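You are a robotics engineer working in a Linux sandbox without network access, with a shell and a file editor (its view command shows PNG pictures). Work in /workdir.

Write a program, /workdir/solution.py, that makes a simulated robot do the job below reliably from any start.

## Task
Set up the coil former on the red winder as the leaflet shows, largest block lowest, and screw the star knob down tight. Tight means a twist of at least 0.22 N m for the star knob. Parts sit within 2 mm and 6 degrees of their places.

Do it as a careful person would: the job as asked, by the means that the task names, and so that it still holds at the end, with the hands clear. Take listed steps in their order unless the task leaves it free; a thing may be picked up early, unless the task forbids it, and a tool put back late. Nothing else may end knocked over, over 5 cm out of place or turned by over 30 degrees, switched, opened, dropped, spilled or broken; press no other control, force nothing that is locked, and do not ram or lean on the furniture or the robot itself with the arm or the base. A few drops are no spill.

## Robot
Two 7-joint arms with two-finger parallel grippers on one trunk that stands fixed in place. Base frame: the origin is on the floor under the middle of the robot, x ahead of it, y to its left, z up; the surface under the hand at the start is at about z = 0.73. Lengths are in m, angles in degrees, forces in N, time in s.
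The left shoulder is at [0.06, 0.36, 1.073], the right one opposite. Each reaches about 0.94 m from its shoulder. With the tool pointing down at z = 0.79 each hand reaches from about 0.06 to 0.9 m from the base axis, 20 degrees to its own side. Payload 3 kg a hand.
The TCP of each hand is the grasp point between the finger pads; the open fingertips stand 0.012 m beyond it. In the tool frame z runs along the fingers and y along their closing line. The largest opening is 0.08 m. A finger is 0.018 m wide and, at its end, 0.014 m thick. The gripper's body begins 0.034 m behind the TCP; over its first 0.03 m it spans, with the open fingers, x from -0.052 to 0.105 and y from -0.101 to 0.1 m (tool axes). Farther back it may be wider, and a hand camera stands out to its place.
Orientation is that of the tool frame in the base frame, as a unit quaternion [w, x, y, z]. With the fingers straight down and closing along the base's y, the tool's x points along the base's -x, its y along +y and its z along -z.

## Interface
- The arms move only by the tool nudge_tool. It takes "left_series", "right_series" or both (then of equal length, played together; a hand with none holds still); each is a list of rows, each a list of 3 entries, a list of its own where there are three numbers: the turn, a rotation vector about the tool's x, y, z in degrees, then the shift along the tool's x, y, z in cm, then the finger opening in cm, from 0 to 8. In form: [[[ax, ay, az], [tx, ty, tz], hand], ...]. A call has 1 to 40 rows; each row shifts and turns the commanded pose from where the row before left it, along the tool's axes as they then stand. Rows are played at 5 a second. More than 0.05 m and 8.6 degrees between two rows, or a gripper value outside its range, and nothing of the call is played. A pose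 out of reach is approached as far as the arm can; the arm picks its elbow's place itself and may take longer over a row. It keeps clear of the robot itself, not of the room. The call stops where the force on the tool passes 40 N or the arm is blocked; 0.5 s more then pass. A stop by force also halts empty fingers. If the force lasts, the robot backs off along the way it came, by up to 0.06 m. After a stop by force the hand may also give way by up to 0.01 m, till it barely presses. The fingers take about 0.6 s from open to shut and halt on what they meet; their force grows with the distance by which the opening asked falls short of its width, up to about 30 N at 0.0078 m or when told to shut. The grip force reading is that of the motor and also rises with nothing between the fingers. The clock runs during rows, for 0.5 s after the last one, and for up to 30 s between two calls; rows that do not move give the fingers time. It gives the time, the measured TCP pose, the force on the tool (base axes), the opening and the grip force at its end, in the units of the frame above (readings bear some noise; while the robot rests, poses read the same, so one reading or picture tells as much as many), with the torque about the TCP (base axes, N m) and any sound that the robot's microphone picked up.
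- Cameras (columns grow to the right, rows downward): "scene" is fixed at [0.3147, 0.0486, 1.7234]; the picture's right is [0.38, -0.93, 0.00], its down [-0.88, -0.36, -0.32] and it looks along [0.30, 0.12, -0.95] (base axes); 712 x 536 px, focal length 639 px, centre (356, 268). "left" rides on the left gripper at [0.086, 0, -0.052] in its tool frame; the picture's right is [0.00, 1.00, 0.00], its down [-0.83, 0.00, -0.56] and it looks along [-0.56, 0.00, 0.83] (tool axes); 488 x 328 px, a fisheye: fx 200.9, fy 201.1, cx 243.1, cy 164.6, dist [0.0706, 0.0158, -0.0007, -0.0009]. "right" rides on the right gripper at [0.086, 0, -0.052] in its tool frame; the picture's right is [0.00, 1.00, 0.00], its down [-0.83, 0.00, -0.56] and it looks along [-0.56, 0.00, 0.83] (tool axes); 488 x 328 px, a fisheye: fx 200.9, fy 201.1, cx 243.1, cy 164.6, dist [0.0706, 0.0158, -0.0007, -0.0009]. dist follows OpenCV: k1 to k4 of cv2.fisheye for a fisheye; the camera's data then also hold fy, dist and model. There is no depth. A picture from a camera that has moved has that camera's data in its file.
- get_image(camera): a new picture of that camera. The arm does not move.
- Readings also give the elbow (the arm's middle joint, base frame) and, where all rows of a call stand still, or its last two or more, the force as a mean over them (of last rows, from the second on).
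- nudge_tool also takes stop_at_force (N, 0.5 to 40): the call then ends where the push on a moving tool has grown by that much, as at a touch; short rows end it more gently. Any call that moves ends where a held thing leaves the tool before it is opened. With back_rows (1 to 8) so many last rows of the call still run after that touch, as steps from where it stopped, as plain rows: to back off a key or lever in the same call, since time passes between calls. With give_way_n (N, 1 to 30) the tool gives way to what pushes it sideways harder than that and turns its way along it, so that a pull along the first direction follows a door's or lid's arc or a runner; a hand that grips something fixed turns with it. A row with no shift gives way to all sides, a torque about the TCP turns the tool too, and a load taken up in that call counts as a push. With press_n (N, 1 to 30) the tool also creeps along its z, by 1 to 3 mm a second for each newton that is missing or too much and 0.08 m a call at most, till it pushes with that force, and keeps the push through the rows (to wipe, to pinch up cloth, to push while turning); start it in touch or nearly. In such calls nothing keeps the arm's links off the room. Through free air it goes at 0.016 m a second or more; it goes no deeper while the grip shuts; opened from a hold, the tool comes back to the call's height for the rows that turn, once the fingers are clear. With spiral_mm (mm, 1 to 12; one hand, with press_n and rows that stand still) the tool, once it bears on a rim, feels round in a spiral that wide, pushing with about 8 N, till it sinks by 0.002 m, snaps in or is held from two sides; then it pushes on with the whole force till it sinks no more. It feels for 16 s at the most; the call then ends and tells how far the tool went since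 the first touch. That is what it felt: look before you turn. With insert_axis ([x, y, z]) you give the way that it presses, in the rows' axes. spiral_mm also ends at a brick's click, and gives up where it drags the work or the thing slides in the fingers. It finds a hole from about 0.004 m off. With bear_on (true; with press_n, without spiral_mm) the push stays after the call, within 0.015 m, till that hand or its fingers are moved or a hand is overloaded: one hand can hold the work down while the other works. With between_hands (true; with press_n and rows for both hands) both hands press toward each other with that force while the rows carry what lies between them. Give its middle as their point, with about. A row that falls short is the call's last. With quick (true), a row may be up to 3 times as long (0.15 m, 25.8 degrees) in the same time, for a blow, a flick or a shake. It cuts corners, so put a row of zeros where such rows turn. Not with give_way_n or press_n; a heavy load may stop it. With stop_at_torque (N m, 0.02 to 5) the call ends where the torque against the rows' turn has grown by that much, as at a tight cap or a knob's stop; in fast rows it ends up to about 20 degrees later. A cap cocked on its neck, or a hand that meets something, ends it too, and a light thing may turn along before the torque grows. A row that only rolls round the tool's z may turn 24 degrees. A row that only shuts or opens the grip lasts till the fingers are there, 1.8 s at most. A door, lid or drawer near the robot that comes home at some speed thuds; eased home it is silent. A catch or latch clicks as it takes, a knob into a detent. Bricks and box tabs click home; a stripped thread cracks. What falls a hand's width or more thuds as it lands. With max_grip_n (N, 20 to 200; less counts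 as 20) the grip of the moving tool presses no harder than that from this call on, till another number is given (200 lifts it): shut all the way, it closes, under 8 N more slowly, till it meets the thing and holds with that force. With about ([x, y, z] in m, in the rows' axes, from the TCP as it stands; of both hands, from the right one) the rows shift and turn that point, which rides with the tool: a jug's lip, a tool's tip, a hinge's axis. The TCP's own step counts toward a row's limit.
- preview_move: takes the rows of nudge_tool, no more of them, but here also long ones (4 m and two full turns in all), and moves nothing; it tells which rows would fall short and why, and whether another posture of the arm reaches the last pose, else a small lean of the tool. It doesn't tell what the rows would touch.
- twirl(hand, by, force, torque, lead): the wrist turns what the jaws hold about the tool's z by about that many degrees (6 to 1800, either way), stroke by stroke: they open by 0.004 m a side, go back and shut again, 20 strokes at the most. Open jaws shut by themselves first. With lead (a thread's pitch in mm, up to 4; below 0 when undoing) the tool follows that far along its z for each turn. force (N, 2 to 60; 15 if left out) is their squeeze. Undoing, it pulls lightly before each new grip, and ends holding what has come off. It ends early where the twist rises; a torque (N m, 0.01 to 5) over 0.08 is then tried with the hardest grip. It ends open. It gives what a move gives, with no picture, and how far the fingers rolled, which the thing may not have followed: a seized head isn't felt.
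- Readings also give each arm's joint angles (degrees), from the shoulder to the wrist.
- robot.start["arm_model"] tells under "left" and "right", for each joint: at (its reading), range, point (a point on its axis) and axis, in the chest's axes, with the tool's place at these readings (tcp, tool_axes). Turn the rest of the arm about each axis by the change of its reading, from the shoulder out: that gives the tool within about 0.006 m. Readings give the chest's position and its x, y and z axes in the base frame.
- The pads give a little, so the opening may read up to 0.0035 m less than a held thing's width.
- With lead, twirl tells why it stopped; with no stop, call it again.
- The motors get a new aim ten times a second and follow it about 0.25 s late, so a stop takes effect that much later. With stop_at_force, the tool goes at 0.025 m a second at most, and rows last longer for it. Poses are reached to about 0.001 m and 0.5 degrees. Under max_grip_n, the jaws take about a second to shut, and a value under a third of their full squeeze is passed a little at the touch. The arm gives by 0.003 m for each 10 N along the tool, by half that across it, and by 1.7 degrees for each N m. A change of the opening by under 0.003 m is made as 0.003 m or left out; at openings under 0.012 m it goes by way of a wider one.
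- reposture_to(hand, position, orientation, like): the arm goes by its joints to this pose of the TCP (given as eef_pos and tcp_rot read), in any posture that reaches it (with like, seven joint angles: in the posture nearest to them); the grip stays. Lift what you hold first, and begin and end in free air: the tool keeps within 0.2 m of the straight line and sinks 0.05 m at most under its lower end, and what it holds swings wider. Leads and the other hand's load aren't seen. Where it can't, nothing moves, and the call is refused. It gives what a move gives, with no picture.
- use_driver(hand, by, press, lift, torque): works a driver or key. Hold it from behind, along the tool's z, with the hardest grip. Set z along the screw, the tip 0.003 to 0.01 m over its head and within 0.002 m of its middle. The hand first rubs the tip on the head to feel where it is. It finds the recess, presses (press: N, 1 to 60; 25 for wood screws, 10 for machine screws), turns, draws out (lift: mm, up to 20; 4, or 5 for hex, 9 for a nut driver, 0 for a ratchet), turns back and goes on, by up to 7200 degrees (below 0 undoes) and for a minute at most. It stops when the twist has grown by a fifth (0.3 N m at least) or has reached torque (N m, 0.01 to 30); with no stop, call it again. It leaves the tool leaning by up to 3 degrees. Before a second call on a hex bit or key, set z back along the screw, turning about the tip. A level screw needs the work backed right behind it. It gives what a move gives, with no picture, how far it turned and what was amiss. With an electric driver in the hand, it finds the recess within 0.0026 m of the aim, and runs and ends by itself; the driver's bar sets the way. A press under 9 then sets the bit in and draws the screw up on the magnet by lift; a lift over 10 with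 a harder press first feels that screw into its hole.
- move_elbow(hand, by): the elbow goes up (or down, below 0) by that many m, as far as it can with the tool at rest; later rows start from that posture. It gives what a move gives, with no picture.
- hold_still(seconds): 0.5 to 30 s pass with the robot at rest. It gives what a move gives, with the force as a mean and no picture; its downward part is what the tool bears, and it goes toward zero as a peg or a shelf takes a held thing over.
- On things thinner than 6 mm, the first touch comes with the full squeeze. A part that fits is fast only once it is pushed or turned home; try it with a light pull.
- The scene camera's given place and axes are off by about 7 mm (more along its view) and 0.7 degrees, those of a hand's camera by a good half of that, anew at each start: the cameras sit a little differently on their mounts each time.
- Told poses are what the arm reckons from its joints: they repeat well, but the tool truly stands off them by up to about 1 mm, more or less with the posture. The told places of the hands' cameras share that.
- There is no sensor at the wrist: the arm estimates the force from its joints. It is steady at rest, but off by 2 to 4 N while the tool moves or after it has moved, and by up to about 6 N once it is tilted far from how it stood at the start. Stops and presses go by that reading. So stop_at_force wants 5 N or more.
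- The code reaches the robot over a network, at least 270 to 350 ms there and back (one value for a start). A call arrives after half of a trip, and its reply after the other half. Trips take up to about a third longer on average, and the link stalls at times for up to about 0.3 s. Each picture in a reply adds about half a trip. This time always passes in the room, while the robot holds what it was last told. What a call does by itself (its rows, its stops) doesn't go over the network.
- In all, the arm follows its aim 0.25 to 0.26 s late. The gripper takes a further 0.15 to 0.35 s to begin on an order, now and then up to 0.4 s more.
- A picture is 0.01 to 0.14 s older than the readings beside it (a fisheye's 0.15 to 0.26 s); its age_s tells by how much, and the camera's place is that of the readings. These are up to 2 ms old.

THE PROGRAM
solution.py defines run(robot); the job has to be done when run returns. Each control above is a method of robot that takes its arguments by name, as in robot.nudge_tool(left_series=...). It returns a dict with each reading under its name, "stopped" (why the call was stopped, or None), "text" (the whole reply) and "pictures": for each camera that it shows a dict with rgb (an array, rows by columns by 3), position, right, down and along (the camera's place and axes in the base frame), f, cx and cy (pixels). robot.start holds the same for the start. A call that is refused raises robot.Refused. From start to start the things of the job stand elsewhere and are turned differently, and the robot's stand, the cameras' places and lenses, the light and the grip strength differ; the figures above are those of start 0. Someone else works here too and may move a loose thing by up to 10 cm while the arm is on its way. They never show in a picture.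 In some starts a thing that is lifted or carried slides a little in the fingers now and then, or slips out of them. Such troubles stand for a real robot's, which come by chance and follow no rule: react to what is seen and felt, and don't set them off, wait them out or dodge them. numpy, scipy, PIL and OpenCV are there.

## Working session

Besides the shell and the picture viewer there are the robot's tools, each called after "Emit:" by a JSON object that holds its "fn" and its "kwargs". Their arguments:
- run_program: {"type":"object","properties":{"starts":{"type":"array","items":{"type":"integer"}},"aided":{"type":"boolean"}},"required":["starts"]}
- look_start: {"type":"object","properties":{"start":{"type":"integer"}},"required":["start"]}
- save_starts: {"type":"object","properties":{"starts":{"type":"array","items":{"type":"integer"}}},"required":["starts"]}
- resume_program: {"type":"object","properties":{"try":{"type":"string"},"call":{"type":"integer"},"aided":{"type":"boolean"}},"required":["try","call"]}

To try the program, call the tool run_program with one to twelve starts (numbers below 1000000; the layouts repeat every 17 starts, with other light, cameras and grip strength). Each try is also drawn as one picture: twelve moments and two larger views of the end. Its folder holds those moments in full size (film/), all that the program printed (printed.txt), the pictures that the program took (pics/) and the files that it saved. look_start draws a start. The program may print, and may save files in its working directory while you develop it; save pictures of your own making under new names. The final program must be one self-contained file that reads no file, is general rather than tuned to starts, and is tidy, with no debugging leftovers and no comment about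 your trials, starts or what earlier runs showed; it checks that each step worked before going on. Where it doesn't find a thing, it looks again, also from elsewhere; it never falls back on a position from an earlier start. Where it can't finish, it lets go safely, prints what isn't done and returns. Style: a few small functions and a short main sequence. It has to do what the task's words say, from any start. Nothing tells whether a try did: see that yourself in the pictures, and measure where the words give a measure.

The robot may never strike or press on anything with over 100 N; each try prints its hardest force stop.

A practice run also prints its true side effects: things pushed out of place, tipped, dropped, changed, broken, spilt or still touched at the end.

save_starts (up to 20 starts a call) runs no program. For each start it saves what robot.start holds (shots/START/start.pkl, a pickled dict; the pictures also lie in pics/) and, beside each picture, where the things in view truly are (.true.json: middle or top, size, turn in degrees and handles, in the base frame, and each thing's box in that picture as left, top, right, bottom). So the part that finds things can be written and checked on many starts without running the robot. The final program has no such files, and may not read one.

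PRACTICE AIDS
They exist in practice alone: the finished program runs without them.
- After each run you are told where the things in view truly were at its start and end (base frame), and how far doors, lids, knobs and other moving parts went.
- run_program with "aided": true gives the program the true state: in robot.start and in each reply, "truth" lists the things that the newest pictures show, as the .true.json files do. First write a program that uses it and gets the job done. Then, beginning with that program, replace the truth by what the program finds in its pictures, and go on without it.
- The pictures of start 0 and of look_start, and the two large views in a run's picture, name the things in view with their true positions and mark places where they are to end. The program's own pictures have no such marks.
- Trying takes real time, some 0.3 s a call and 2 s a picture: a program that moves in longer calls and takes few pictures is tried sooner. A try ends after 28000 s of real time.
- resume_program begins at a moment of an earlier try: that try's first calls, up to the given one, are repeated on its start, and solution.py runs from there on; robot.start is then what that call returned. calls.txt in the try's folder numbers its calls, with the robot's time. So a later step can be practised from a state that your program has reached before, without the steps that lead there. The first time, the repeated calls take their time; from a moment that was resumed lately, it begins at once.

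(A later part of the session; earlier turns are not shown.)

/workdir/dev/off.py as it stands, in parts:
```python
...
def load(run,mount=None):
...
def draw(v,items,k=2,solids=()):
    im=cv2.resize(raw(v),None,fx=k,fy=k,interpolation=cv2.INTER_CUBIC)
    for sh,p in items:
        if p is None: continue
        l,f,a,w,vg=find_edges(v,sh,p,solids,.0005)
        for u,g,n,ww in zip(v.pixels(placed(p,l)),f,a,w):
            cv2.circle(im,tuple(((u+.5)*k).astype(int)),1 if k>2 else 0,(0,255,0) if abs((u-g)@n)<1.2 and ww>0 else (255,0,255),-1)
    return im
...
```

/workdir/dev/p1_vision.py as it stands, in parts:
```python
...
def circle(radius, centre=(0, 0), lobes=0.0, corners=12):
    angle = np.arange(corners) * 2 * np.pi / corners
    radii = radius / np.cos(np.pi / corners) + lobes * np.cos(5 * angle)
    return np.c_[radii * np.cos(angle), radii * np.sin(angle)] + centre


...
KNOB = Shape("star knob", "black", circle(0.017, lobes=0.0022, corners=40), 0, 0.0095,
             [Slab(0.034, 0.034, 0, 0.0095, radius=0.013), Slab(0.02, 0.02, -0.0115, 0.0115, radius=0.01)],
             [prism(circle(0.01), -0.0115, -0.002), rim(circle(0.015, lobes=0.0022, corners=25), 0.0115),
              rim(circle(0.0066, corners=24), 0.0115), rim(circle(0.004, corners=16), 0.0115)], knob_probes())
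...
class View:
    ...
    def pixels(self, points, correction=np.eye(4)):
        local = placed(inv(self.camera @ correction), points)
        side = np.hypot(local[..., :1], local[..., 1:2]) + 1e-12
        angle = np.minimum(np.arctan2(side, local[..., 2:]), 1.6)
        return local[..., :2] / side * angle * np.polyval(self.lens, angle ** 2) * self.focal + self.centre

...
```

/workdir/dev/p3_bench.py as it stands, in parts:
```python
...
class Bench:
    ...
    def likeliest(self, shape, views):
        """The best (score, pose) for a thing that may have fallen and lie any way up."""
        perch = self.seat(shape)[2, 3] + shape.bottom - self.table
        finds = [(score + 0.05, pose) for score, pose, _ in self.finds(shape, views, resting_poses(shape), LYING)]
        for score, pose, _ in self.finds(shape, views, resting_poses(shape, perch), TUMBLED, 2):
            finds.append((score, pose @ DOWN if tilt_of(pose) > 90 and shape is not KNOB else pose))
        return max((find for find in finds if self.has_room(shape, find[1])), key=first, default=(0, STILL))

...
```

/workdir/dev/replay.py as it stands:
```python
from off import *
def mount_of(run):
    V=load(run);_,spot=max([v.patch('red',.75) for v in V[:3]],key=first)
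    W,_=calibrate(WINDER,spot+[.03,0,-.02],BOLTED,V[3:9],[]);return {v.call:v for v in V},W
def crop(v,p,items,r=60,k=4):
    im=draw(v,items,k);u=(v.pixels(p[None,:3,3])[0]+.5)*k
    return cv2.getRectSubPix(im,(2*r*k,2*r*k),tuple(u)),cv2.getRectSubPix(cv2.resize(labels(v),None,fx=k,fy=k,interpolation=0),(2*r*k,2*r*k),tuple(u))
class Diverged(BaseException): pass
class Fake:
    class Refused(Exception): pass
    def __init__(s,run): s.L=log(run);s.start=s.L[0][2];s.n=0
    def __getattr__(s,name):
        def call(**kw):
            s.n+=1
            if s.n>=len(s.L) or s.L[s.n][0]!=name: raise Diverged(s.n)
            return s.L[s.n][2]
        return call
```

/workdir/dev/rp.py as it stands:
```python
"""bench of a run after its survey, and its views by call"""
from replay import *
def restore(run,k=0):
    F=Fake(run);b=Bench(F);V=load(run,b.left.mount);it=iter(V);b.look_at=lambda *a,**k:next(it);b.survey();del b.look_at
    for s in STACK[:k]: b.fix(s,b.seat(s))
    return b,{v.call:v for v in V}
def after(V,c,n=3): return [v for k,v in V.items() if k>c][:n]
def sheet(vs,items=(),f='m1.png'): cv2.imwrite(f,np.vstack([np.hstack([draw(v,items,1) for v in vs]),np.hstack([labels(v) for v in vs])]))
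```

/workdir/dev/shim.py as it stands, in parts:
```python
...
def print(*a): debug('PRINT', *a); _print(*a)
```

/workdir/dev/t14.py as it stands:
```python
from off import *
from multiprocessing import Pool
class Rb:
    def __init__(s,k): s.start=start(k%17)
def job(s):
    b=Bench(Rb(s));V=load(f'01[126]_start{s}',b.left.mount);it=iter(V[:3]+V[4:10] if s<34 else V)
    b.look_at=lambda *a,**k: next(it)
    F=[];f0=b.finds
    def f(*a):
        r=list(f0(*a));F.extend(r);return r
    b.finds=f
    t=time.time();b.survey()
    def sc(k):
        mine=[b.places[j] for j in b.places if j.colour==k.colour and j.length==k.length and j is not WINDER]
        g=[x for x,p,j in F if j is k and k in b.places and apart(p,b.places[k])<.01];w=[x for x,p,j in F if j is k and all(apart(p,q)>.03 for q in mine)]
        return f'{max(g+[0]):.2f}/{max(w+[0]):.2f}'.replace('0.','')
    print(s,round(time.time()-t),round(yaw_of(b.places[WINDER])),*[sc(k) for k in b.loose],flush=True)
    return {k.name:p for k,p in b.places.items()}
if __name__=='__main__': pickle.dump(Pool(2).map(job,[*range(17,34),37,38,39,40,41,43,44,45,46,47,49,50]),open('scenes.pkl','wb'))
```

View /workdir/dev/m1.png

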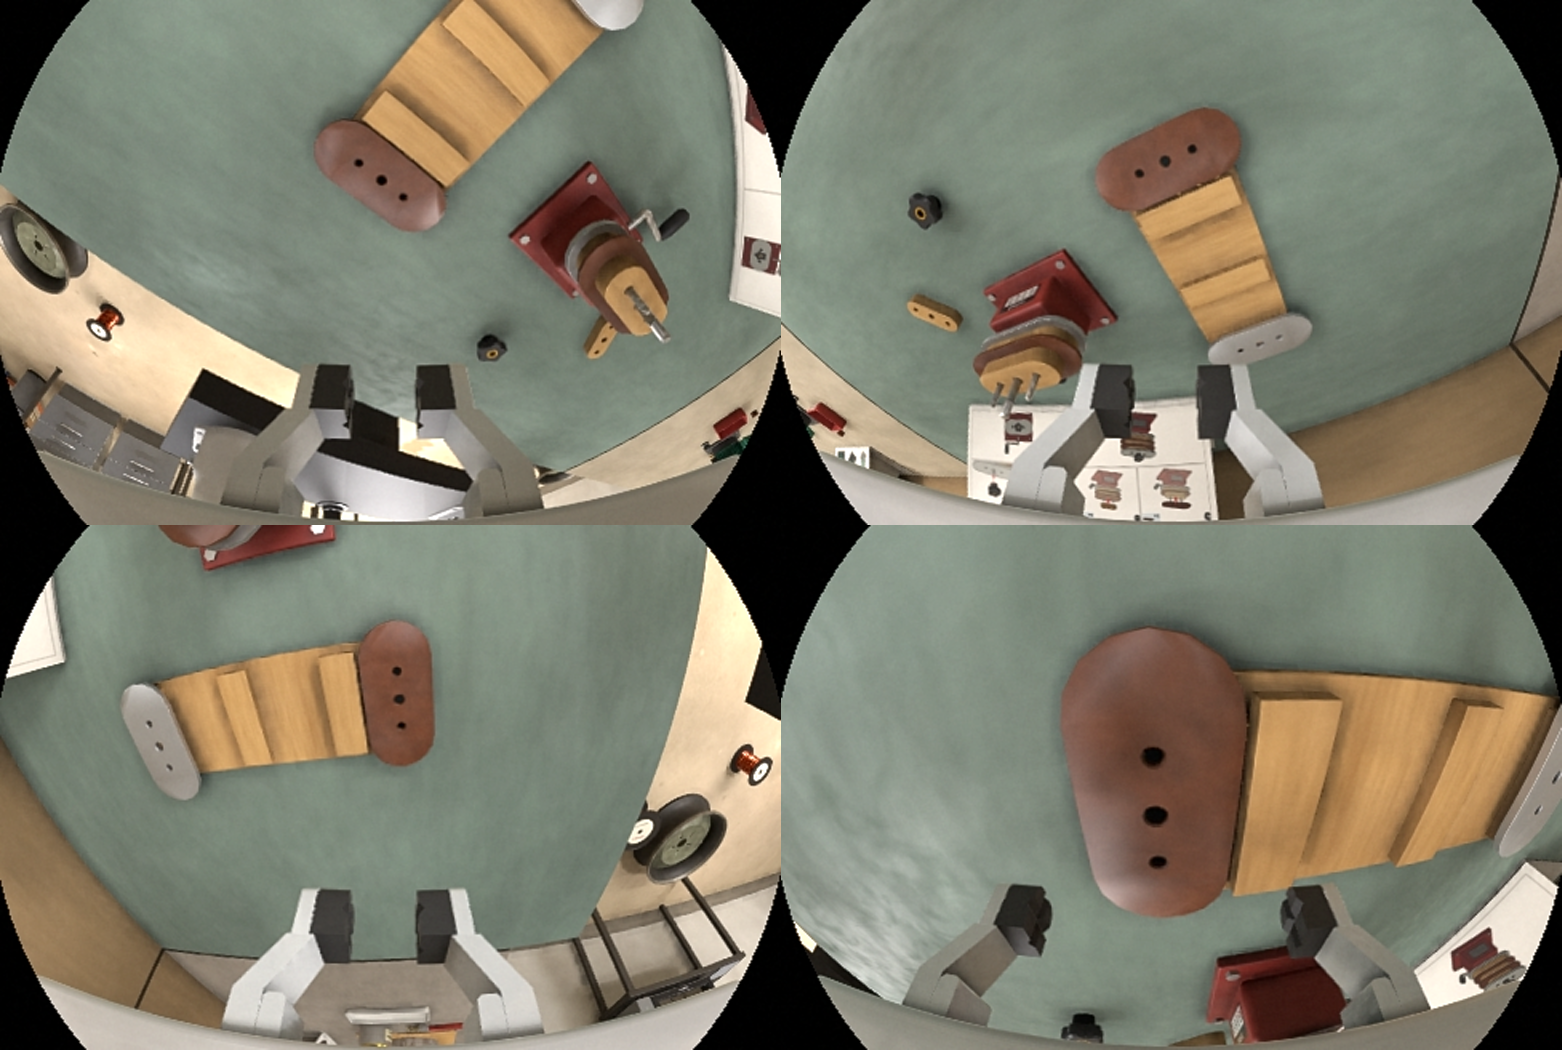

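```bash
cd /workdir/dev; cat truth.py; python3 - <<'E'
import json,glob
for s in (0,1,2,3,8):
    seen={}
    for f in glob.glob(f'/workdir/shots/{s}/pics/*.true.json'):
        d=json.load(open(f))
        for t in (d if isinstance(d,list) else d.get('things',d)):
            seen[(t['name'],tuple(t.get('centre',t.get('top',[0]))))]=t
    print(s)
    for k,t in seen.items():
        if any(w in t['name'] for w in('rack','divider','cheek','rib','board','rest')): print('  ',{a:b for a,b in t.items() if a!='box'})
    print([k[0] for k in seen])
E
```

```text
import json,pickle,numpy as np
def start(s): return pickle.load(open(f'/workdir/shots/{s}/start.pkl','rb'))
def things(s): return json.load(open(f'/workdir/shots/{s%17}/pics/000_scene.true.json'))['things']
def winder(s):
    c=np.mean([t['centre'] for t in things(s) if 'plate' in t['name']],0)
    return np.array([round((c[0]-.68)/.05)*.05+.63,round((c[1]-.41)/.05)*.05+.22,.73])
0
   {'name': 'divider plate', 'centre': [0.585, 0.407, 0.746], 'size': [0.128, 0.058, 0.004], 'yaw': -93.0, 'tilt': 0, 'foot_top_z': [0.744, 0.748]}
   {'name': 'divider plate', 'centre': [0.68, 0.41, 0.746], 'size': [0.128, 0.058, 0.004], 'yaw': -90.0, 'tilt': 0, 'foot_top_z': [0.744, 0.748]}
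   {'name': 'cheek plate', 'centre': [0.77, 0.41, 0.747], 'size': [0.128, 0.058, 0.006], 'yaw': -90.0, 'tilt': 0, 'foot_top_z': [0.744, 0.75]}
['large former block', 'divider plate', 'medium former block', 'divider plate', 'small former block', 'cheek plate', 'star knob']
1
   {'name': 'divider plate', 'centre': [0.59, 0.41, 0.746], 'size': [0.128, 0.058, 0.004], 'yaw': -90.0, 'tilt': 0, 'foot_top_z': [0.744, 0.748]}
   {'name': 'divider plate', 'centre': [0.685, 0.414, 0.746], 'size': [0.128, 0.058, 0.004], 'yaw': -86.0, 'tilt': 0, 'foot_top_z': [0.744, 0.748]}
   {'name': 'cheek plate', 'centre': [0.764, 0.419, 0.747], 'size': [0.128, 0.058, 0.006], 'yaw': -91.0, 'tilt': 0, 'foot_top_z': [0.744, 0.75]}
['large former block', 'divider plate', 'medium former block', 'divider plate', 'small former block', 'cheek plate', 'star knob']
2
   {'name': 'divider plate', 'centre': [0.64, 0.26, 0.746], 'size': [0.128, 0.058, 0.004], 'yaw': -90.0, 'tilt': 0, 'foot_top_z': [0.744, 0.748]}
   {'name': 'divider plate', 'centre': [0.722, 0.259, 0.746], 'size': [0.128, 0.058, 0.004], 'yaw': -90.0, 'tilt': 0, 'foot_top_z': [0.744, 0.748]}
   {'name': 'cheek plate', 'centre': [0.82, 0.26, 0.747], 'size': [0.128, 0.058, 0.006], 'yaw': -90.0, 'tilt': 0, 'foot_top_z': [0.744, 0.75]}
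['large former block', 'divider plate', 'medium former block', 'divider plate', 'small former block', 'cheek plate', 'star knob']
3
   {'name': 'divider plate', 'centre': [0.69, 0.41, 0.746], 'size': [0.128, 0.058, 0.004], 'yaw': -90.0, 'tilt': 0, 'foot_top_z': [0.744, 0.748]}
   {'name': 'divider plate', 'centre': [0.785, 0.407, 0.746], 'size': [0.128, 0.058, 0.004], 'yaw': -91.0, 'tilt': 0, 'foot_top_z': [0.744, 0.748]}
   {'name': 'cheek plate', 'centre': [0.874, 0.411, 0.747], 'size': [0.128, 0.058, 0.006], 'yaw': -93.0, 'tilt': 0, 'foot_top_z': [0.744, 0.75]}
['large former block', 'divider plate', 'medium former block', 'divider plate', 'small former block', 'cheek plate', 'star knob']
8
   {'name': 'divider plate', 'centre': [0.69, 0.46, 0.746], 'size': [0.128, 0.058, 0.004], 'yaw': -90.0, 'tilt': 0, 'foot_top_z': [0.744, 0.748]}
   {'name': 'divider plate', 'centre': [0.78, 0.453, 0.746], 'size': [0.128, 0.058, 0.004], 'yaw': -86.0, 'tilt': 0, 'foot_top_z': [0.744, 0.748]}
   {'name': 'cheek plate', 'centre': [0.877, 0.468, 0.747], 'size': [0.128, 0.058, 0.006], 'yaw': -89.0, 'tilt': 0, 'foot_top_z': [0.744, 0.75]}
['large former block', 'divider plate', 'medium former block', 'divider plate', 'small former block', 'cheek plate', 'star knob']
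```

```bash
cd /workdir; grep -v -E '^[0-9]+ (seat|threaded)' runs/022_start20/debug.txt | cut -c1-170 | sed -n '30,140p'
```

```text
107 grip left 4.19 [0.857 0.1 0.748 9.61 -24 0.062] 0.054 [0 0 0]
115 PRINT DROP medium block [0.86 0.1 0.91]
115 PRINT Trying again: test drop.
123 likeliest medium block 0.969 (862.2 99.7 737.2 y-170.7 t0.0)
123 grip left 2.66 [0.857 0.099 0.748 9.31 -24 0.045] 0.056 [0 0 0]
125 confirm medium block 0.937 (862.4 99.6 737.2 y-171.0 t0.1)
125 grip left 2.67 [0.857 0.099 0.748 9.02 -24 0.042] 0.056 [0 0 0]
132 load 0.741 (-0.6 0.3 -11.6 y180.0 t23.4) was (-0.3 0.3 -12.3 y-179.8 t23.8) 0.0356
134 load 0.663 (-3.9 0.2 -18.0 y-179.7 t29.7) was (-0.6 0.3 -11.6 y180.0 t23.4) 0.0351
134 rest [0.57 0.38 0.762 -90.3 -24 -0] (570.2 376.3 743.6 y89.9 t5.7)
140 grip left 0.117 [0.57 0.377 0.749 -89.9 -0 -0] 0.056 [0 0 0]
142 confirm medium block 0.938 (570.2 375.5 737.0 y89.6 t0.0)
142 grip left 0.118 [0.57 0.375 0.749 -90.4 -0.008 0.004] 0.056 [0 0 0]
149 load 0.838 (-0.7 -0.1 -11.9 y-180.0 t0.9) was (0.2 0.1 -12.0 y-179.7 t0.1) 0.0356
151 load 0.838 (-1.4 0.1 -11.6 y179.7 t0.7) was (-0.7 -0.1 -11.9 y-180.0 t0.9) 0.0356
171 likeliest second divider 0.884 (664.1 409.8 741.6 y-89.9 t21.1)
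171 grip left 7.08 [0.666 0.385 0.749 -63.8 -1.26 -7.01] 0.08 [0 0 0]
173 confirm second divider 0.799 (664.2 409.5 741.6 y-90.3 t21.1)
173 grip left 7.22 [0.666 0.434 0.749 -116 1.24 -7] 0.08 [0 0 0]
182 load 0.26 (24.2 -8.6 -20.5 y12.0 t12.3) was (23.7 4.7 -20.7 y26.2 t15.1) 0.0034
182 PRINT Trying again: the second divider is not properly in the hand.
195 likeliest second divider 0.968 (527.4 325.9 731.0 y-138.3 t0.1)
195 grip left 0.223 [0.527 0.326 0.742 -138 0.016 -0.049] 0.078 [0 0 0]
197 confirm second divider 0.914 (527.0 325.7 731.1 y-138.2 t0.1)
197 grip left 0.222 [0.527 0.326 0.742 -138 -0.031 -0.047] 0.078 [0 0 0]
204 load 0.685 (-0.3 -0.2 -11.6 y-0.3 t0.4) was (0.3 -0.2 -11.7 y-0.0 t0.4) 0.0567
206 load 0.836 (-0.9 -0.3 -11.4 y-0.2 t0.6) was (-0.3 -0.2 -11.6 y-0.3 t0.4) 0.0567
208    t=549.8 nudge_tool: stopped in row 5 (left hand): it sank and bears again, or is held from two sides; the commanded pose is now th 
214 grip left 0.0483 [0.529 -0.01 0.749 -64 0.001 0.001] 0.048 [0 0 0]
216 confirm small block 0.91 (528.7 -9.9 737.1 y-63.9 t0.0)
216 grip left 0.0483 [0.529 -0.01 0.749 -63.9 0.006 0.006] 0.048 [0 0 0]
223 load 0.724 (-0.8 0.2 -12.3 y-0.1 t0.5) was (-0.2 0.2 -12.1 y-0.2 t0.3) 0.0274
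225 load 0.793 (-0.2 -0.1 -15.1 y-0.5 t0.4) was (-0.8 0.2 -12.3 y-0.1 t0.5) 0.0274
227    t=592.7 nudge_tool: stopped in row 5 (left hand): it sank and bears again, or is held from two sides; the commanded pose is now th 
233 grip left 4.16 [0.875 0.405 0.754 -107 31.9 -3.96] 0.08 [0 0 0]
235 confirm cheek plate 0.937 (873.5 410.4 746.3 y-92.9 t0.1)
235 grip left 3.66 [0.872 0.405 0.754 -107 23.9 -3.98] 0.08 [0 0 0]
243 load 0.838 (-1.1 -0.2 -8.1 y1.0 t24.1) was (-1.1 -0.2 -9.3 y16.5 t24.1) 0.0575
245 load 0.824 (-0.8 -0.2 -11.3 y0.4 t25.3) was (-1.1 -0.2 -8.1 y1.0 t24.1) 0.0574
247    t=639.5 nudge_tool: stopped in row 5 (left hand): it sank and bears again, or is held from two sides; the commanded pose is now th 
253 grip left 0.185 [0.622 0.197 0.752 13 -0.037 0.017] 0.055 [0 0 0]
255 confirm star knob 0.887 (622.1 196.0 741.0 y174.5 t0.1)
255 grip left 0.184 [0.622 0.197 0.752 12.5 -0.059 0.012] 0.055 [0 0 0]
262 load 0.744 (-1.1 0.5 -10.2 y161.8 t0.7) was (0.2 -0.9 -10.9 y161.7 t0.3) 0.0349
265 PRINT DROP star knob [0.67 0.21 0.93]
265 PRINT Trying again: test drop.
278 likeliest star knob 0.553 (710.0 318.5 738.8 y-150.5 t18.6)
290 likeliest star knob 0.734 (938.8 489.4 766.2 y-168.0 t38.4)
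290 PRINT Trying again: there is no room to get at the star knob.
296 likeliest star knob 0.549 (724.9 308.8 747.8 y-179.4 t49.3)
308 likeliest star knob 0.69 (907.1 493.2 774.2 y-149.3 t41.0)
308 grip left 2.01 [0.901 0.49 0.783 -32 -12.8 -39.6] 0.055 [0 0 0]
310 confirm star knob 0.156 (905.4 493.6 774.6 y-147.8 t41.0)
310 PRINT Trying again: the star knob is no longer where it was.
322 likeliest star knob 0.448 (699.9 312.1 743.2 y179.8 t37.0)
335 likeliest star knob 0.691 (950.7 476.5 757.3 y-172.1 t44.2)
335 PRINT Trying again: there is no room to get at the star knob.
347 likeliest star knob 0.445 (692.3 307.6 740.9 y179.0 t36.7)
359 likeliest star knob 0.624 (898.7 499.2 777.0 y-135.3 t36.4)
371 likeliest star knob 0.831 (398.0 220.1 739.7 y56.5 t177.9)
371 grip left 16.9 [0.401 0.224 0.745 -123 -24 -0] 0.057 [0 0 0]
373 confirm star knob 0.83 (397.8 219.6 739.7 y56.5 t178.0)
373 grip left 16.9 [0.401 0.224 0.745 -123 -24 -0] 0.057 [0 0 0]
379 rest [0.45 0.23 0.771 -92.9 56 -40] (455.0 232.8 765.1 y138.0 t90.9)
391 likeliest star knob 0.946 (433.5 208.3 740.7 y-152.7 t0.0)
391 grip left 0.0114 [0.432 0.208 0.751 -62.7 -0.003 -0.003] 0.055 [0 0 0]
393 confirm star knob 0.911 (433.5 208.5 740.7 y-152.9 t0.0)
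393 grip left 0.0108 [0.432 0.208 0.751 -62.9 -0.009 -0.005] 0.055 [0 0 0]
400 load 0.753 (-0.1 0.4 -10.3 y-90.5 t1.7) was (0.3 1.1 -10.6 y-89.7 t0.5) 0.0349
402 load 0.802 (0.0 0.2 -17.3 y-89.5 t1.2) was (-0.1 0.4 -10.3 y-90.5 t1.7) 0.0347
405    t=1167.8 nudge_tool: stopped in row 5 (left hand): it sank and bears again, or is held from two sides; the commanded pose is now th 
407 load 0.803 (0.2 0.1 -21.2 y-89.2 t2.3) was (0.0 0.2 -17.3 y-89.5 t1.2) 0.0344
409    t=1177.6 nudge_tool: stopped in row 5 (left hand): it sank and bears again, or is held from two sides; the commanded pose is now th 
412    t=1377.5 twirl: the twist at the wrist rose to the torque asked for 
412 twirl 2 (734.9 220.9 897.1 y13.8 t177.8) 488
422 snug 0.33 0.0349 44.2
426 snug 0.48 0.0349 43.9
430 snug 0.28 0.0349 43.9
434 snug 0.44 0.0349 43.7
438 snug 0.51 0.0349 43.7
442 snug 0.49 0.0349 44.3
444 PRINT The star knob takes a twist of 0.48 N m.
450 PRINT calls 450 real 1325 cpu 259
```

```bash
cd /workdir; sed -n '/^15[1-9]/p;/^16[0-9]/p' runs/022_start20/debug.txt | cut -c1-200; grep -n "fell short" -B6 runs/022_start20/debug.txt | cut -c1-200; cd dev; cat > t33.py <<'E'
from rp import *
b,V=restore('022_start20',6)
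vs=[V[k] for k in V if 279<k<=290]
print([v.call for v in vs], b.table,[sp(v.tool) for v in vs])
s,p=b.likeliest(KNOB,vs);print(s,sp(p))
v2=[V[k] for k in V if 266<k<=278]
cv2.imwrite('m1.png',np.vstack([np.hstack([draw(v,[(KNOB,p)],1) for v in vs]),np.hstack([cv2.resize(crop(v,p,[(KNOB,p)],40,6)[0],(488,488)) for v in vs]),np.hstack([draw(v,[],1) for v in v2])]))
E
python3 t33.py
```

```text
151 load 0.838 (-1.4 0.1 -11.6 y179.7 t0.7) was (-0.7 -0.1 -11.9 y-180.0 t0.9) 0.0356
153 threaded 51.2 short 3 entry 54 (0.7 0.0 -2.8 y0.1 t0.1) None
159 seat medium block 0.82 (0.0 -0.4 -0.4 y-0.3 t0.9)
24-86 load 0.834 (-0.4 0.0 -6.4 y0.0 t0.5) was (-0.3 0.3 -6.4 y0.1 t0.6) 0.057
25-88 threaded 39 short 19 entry 58 (0.4 -0.2 -19.0 y0.1 t0.2) None
26-94 seat first divider 0.807 (-0.0 -0.5 0.5 y-0.0 t0.7)
27-94 grip left 4.15 [0.848 0.093 0.747 -150 32.1 -0.069] 0.06 [0 0 0]
28-96 confirm medium block 0.947 (861.1 101.1 737.0 y-156.2 t0.1)
29-96 grip left 4.26 [0.856 0.1 0.748 9.77 -24.1 0.034] 0.054 [0 0 0]
30:99 PRINT Trying again: the left hand fell short.
[280, 282, 284, 286, 288, 290] 0.7289713213689141 ['[729.1 218.8 944. ] yaw 17.9 tilt 179.6', '[729.8 220.1 945.6] yaw 133.2 tilt 179.8', '[729.4 220.8 945.6] yaw -116.7 tilt 179.9', '[318.9 751.9 944.6] yaw 86.5 tilt 179.7', '[319.9 751.6 944.8] yaw -158.4 tilt 179.8', '[319.8 751.5 944.7] yaw -48.7 tilt 179.8']
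0.6994149325946873 [928.  485.4 768.5] yaw -129.5 tilt 36.4
```

View /workdir/dev/m1.png

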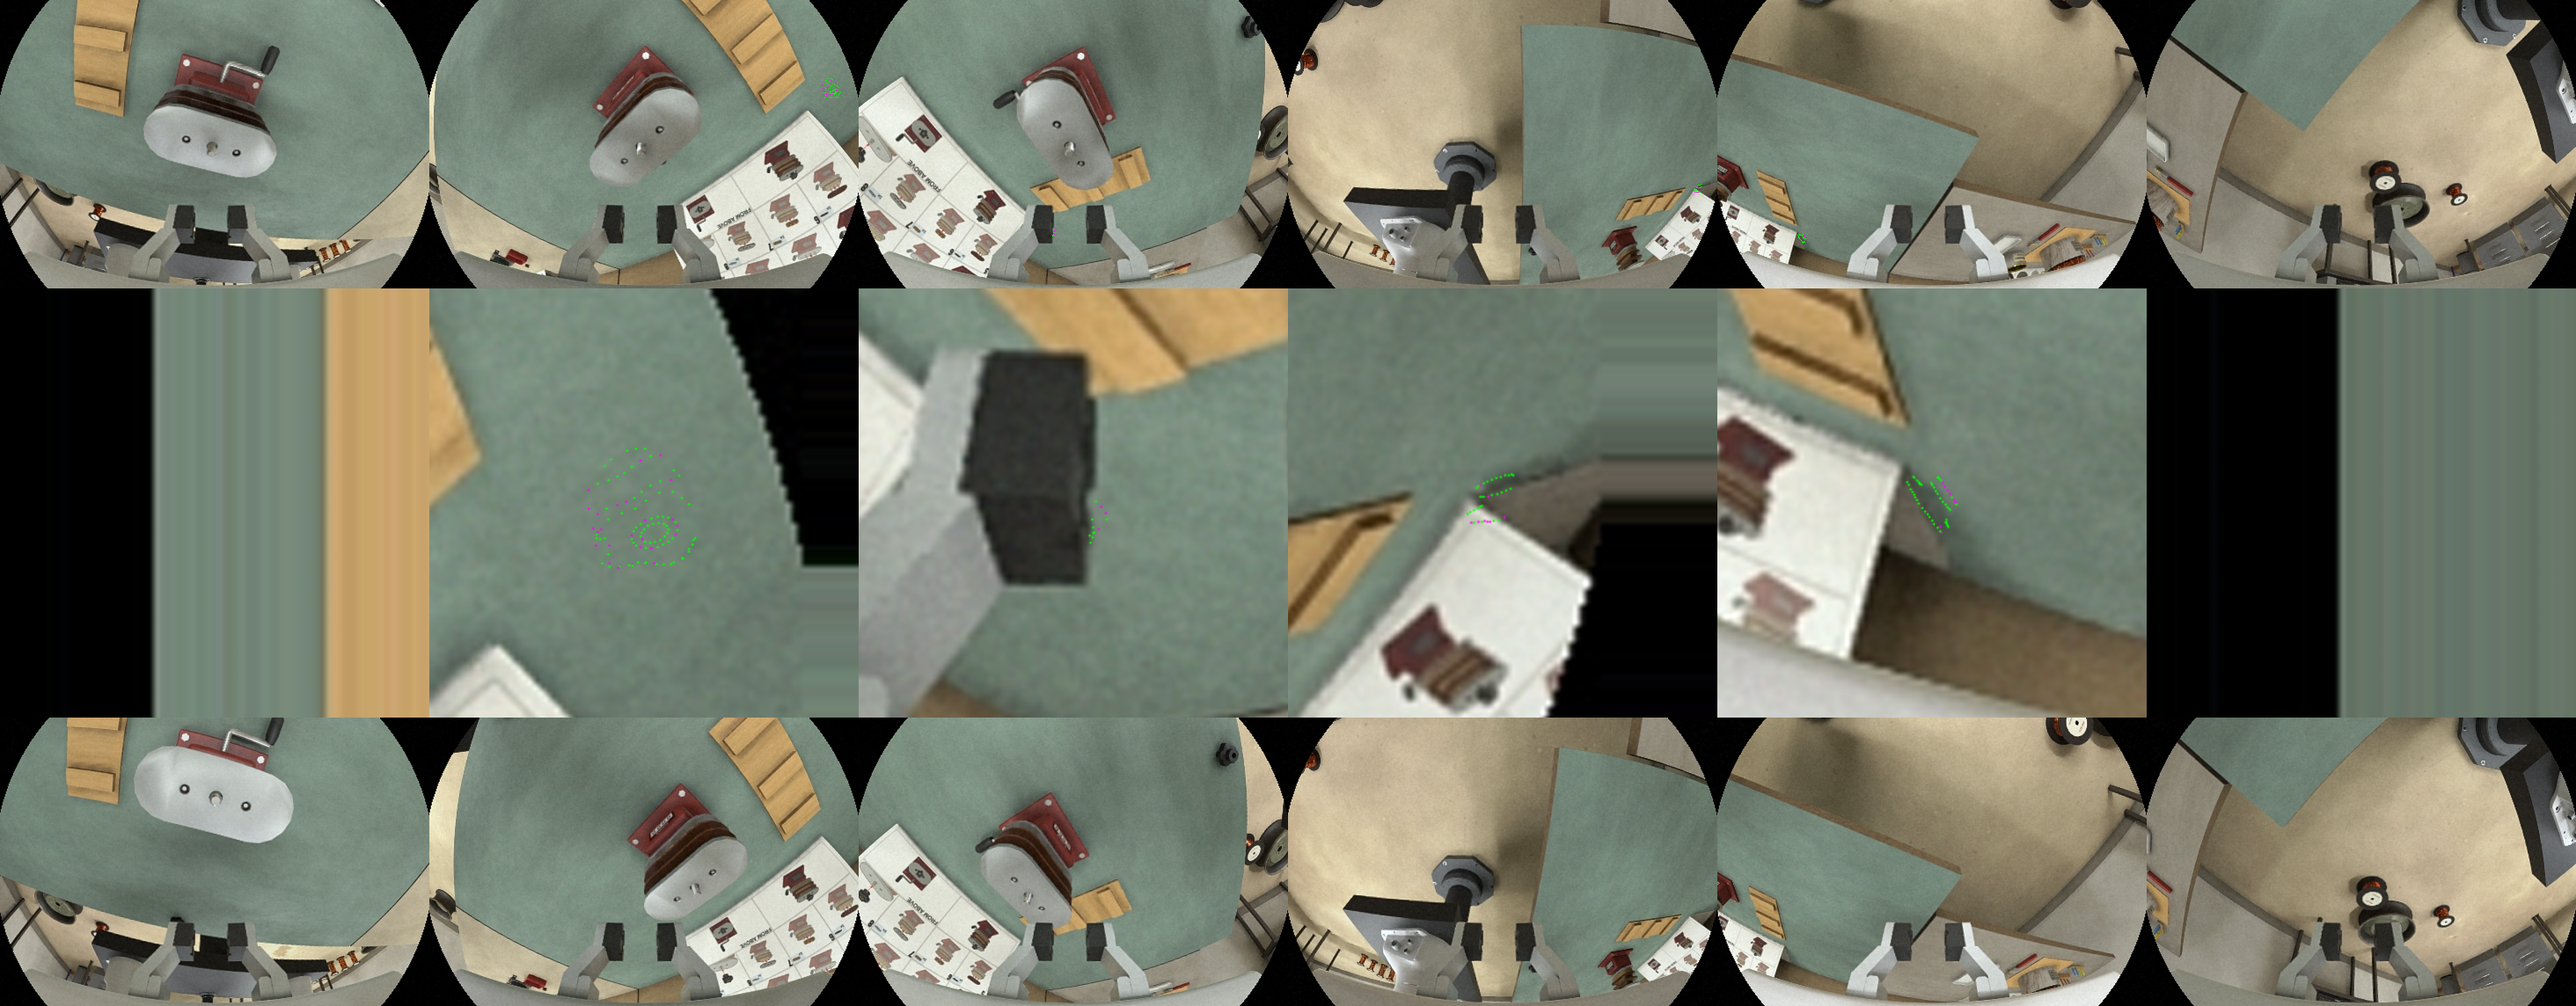

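```bash
cd /workdir/dev; cat > t34.py <<'E'
from rp import *
b,V=restore('022_start25',3)
def ortho(v,z,x0=.64,x1=.92,y0=.38,y1=.54,k=4):
    X,Y=np.meshgrid(np.arange(x0,x1,.001/k),np.arange(y1,y0,-.001/k))
    im=cv2.remap(raw(v),np.float32(v.pixels(np.c_[X.ravel(),Y.ravel(),np.full(X.size,z)]).reshape(*X.shape,2)),None,cv2.INTER_CUBIC)
    for x in np.arange(x0,x1,.01):
        for y in np.arange(y0,y1,.01): cv2.circle(im,(int(round((x-x0)*1000*k)),int(round((y1-y)*1000*k))),1+2*(abs(x-.78)<.001 or abs(y-.46)<.001),(255,0,0),-1)
    return im
cv2.imwrite('m1.png',np.vstack([ortho(V[134],b.table+.014),ortho(V[134],b.table+.005)]))
E
python3 t34.py
```

```text
(no output)
```

View /workdir/dev/m1.png

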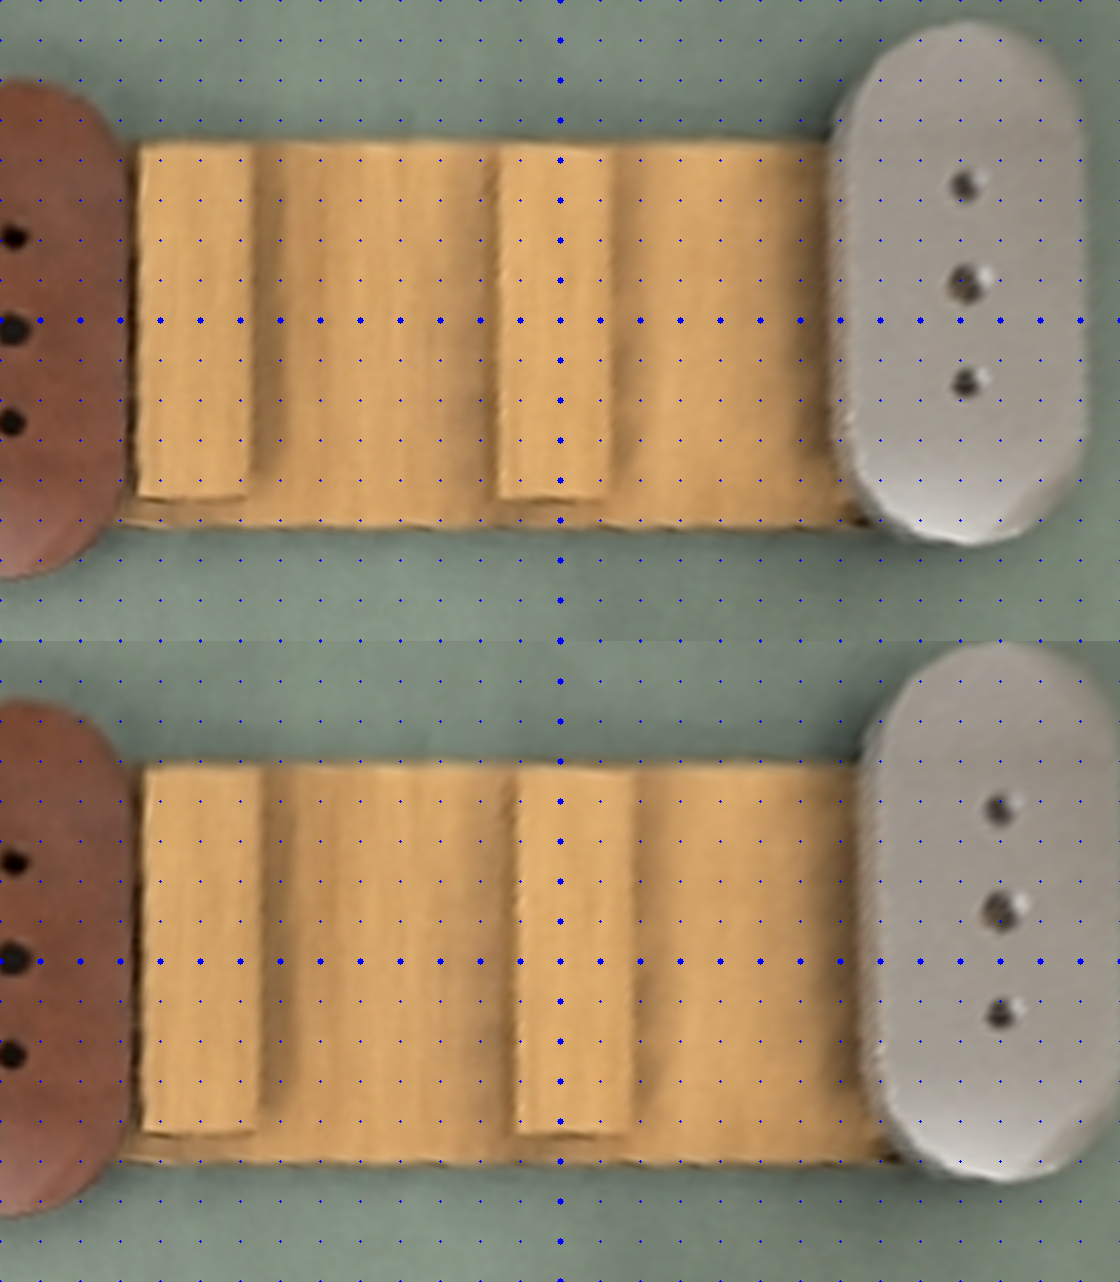

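```bash
cd /workdir/dev; cat ed.py t15.py; grep -n "RACK" p*.py
```

```text
def edit(f,*pairs):
    s=open(f).read()
    for a,b in pairs:
        if isinstance(a,tuple): a=s[s.index(a[0]):s.index(a[1]) if a[1] else None]
        assert s.count(a)==1,(f,a)
        s=s.replace(a,b)
    open(f,'w').write(s)
from t14 import *
S=pickle.load(open('scenes.pkl','rb'));N={k.name:k for k in [WINDER,LEAFLET,KNOB,*STACK]}
def bench(s):
    b=Bench(Rb(s));b.places={N[k]:p for k,p in S[s].items()};b.table=b.places[WINDER][2,3];return b
def desc(b,sh,g):
    if g is None: return 'NONE'
    c=g.hand.coordinates(g.tool);rel=inv(b.places[sh])@g.tool@shift(z=FINGERTIP)
    return f"{g.hand.name[0]} c{g.cost:.1f} off{rel[0,3]*1000:.0f} sk{(c[3]-yaw_of(b.places[sh])+90)%180-90:.0f} p{c[4]:.0f} r{c[5]:.0f} o{g.opening*1000:.0f} room{gap(b.solids([sh]),placed(g.tool,hand_points(g.opening)))*1000:.0f} sl{(g.slide[:2]*1000).round()}"
if __name__=='__main__':
  print(len(hand_points(.05)))
  for s in range(17):
    b=bench(s)
    for sh in [*STACK,KNOB]:
        if sh in b.places:
            t=time.time();g=plan_grip(b,sh,b.hands)
            if g is None or g.cost>.3: print(s,sh.name,desc(b,sh,g),round(time.time()-t,1))
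        b.places[sh]=b.seat(sh)
p1_vision.py:18:RACK, FACEPLATE, PIN_TOP, STUD_TOP = 0.014, 0.072, 0.132, 0.146  # over the table
p1_vision.py:227:    poses = [shift(z=z - shape.bottom) for z in ((0, RACK, 2 * RACK, perch) if perch else (0, RACK))]
```

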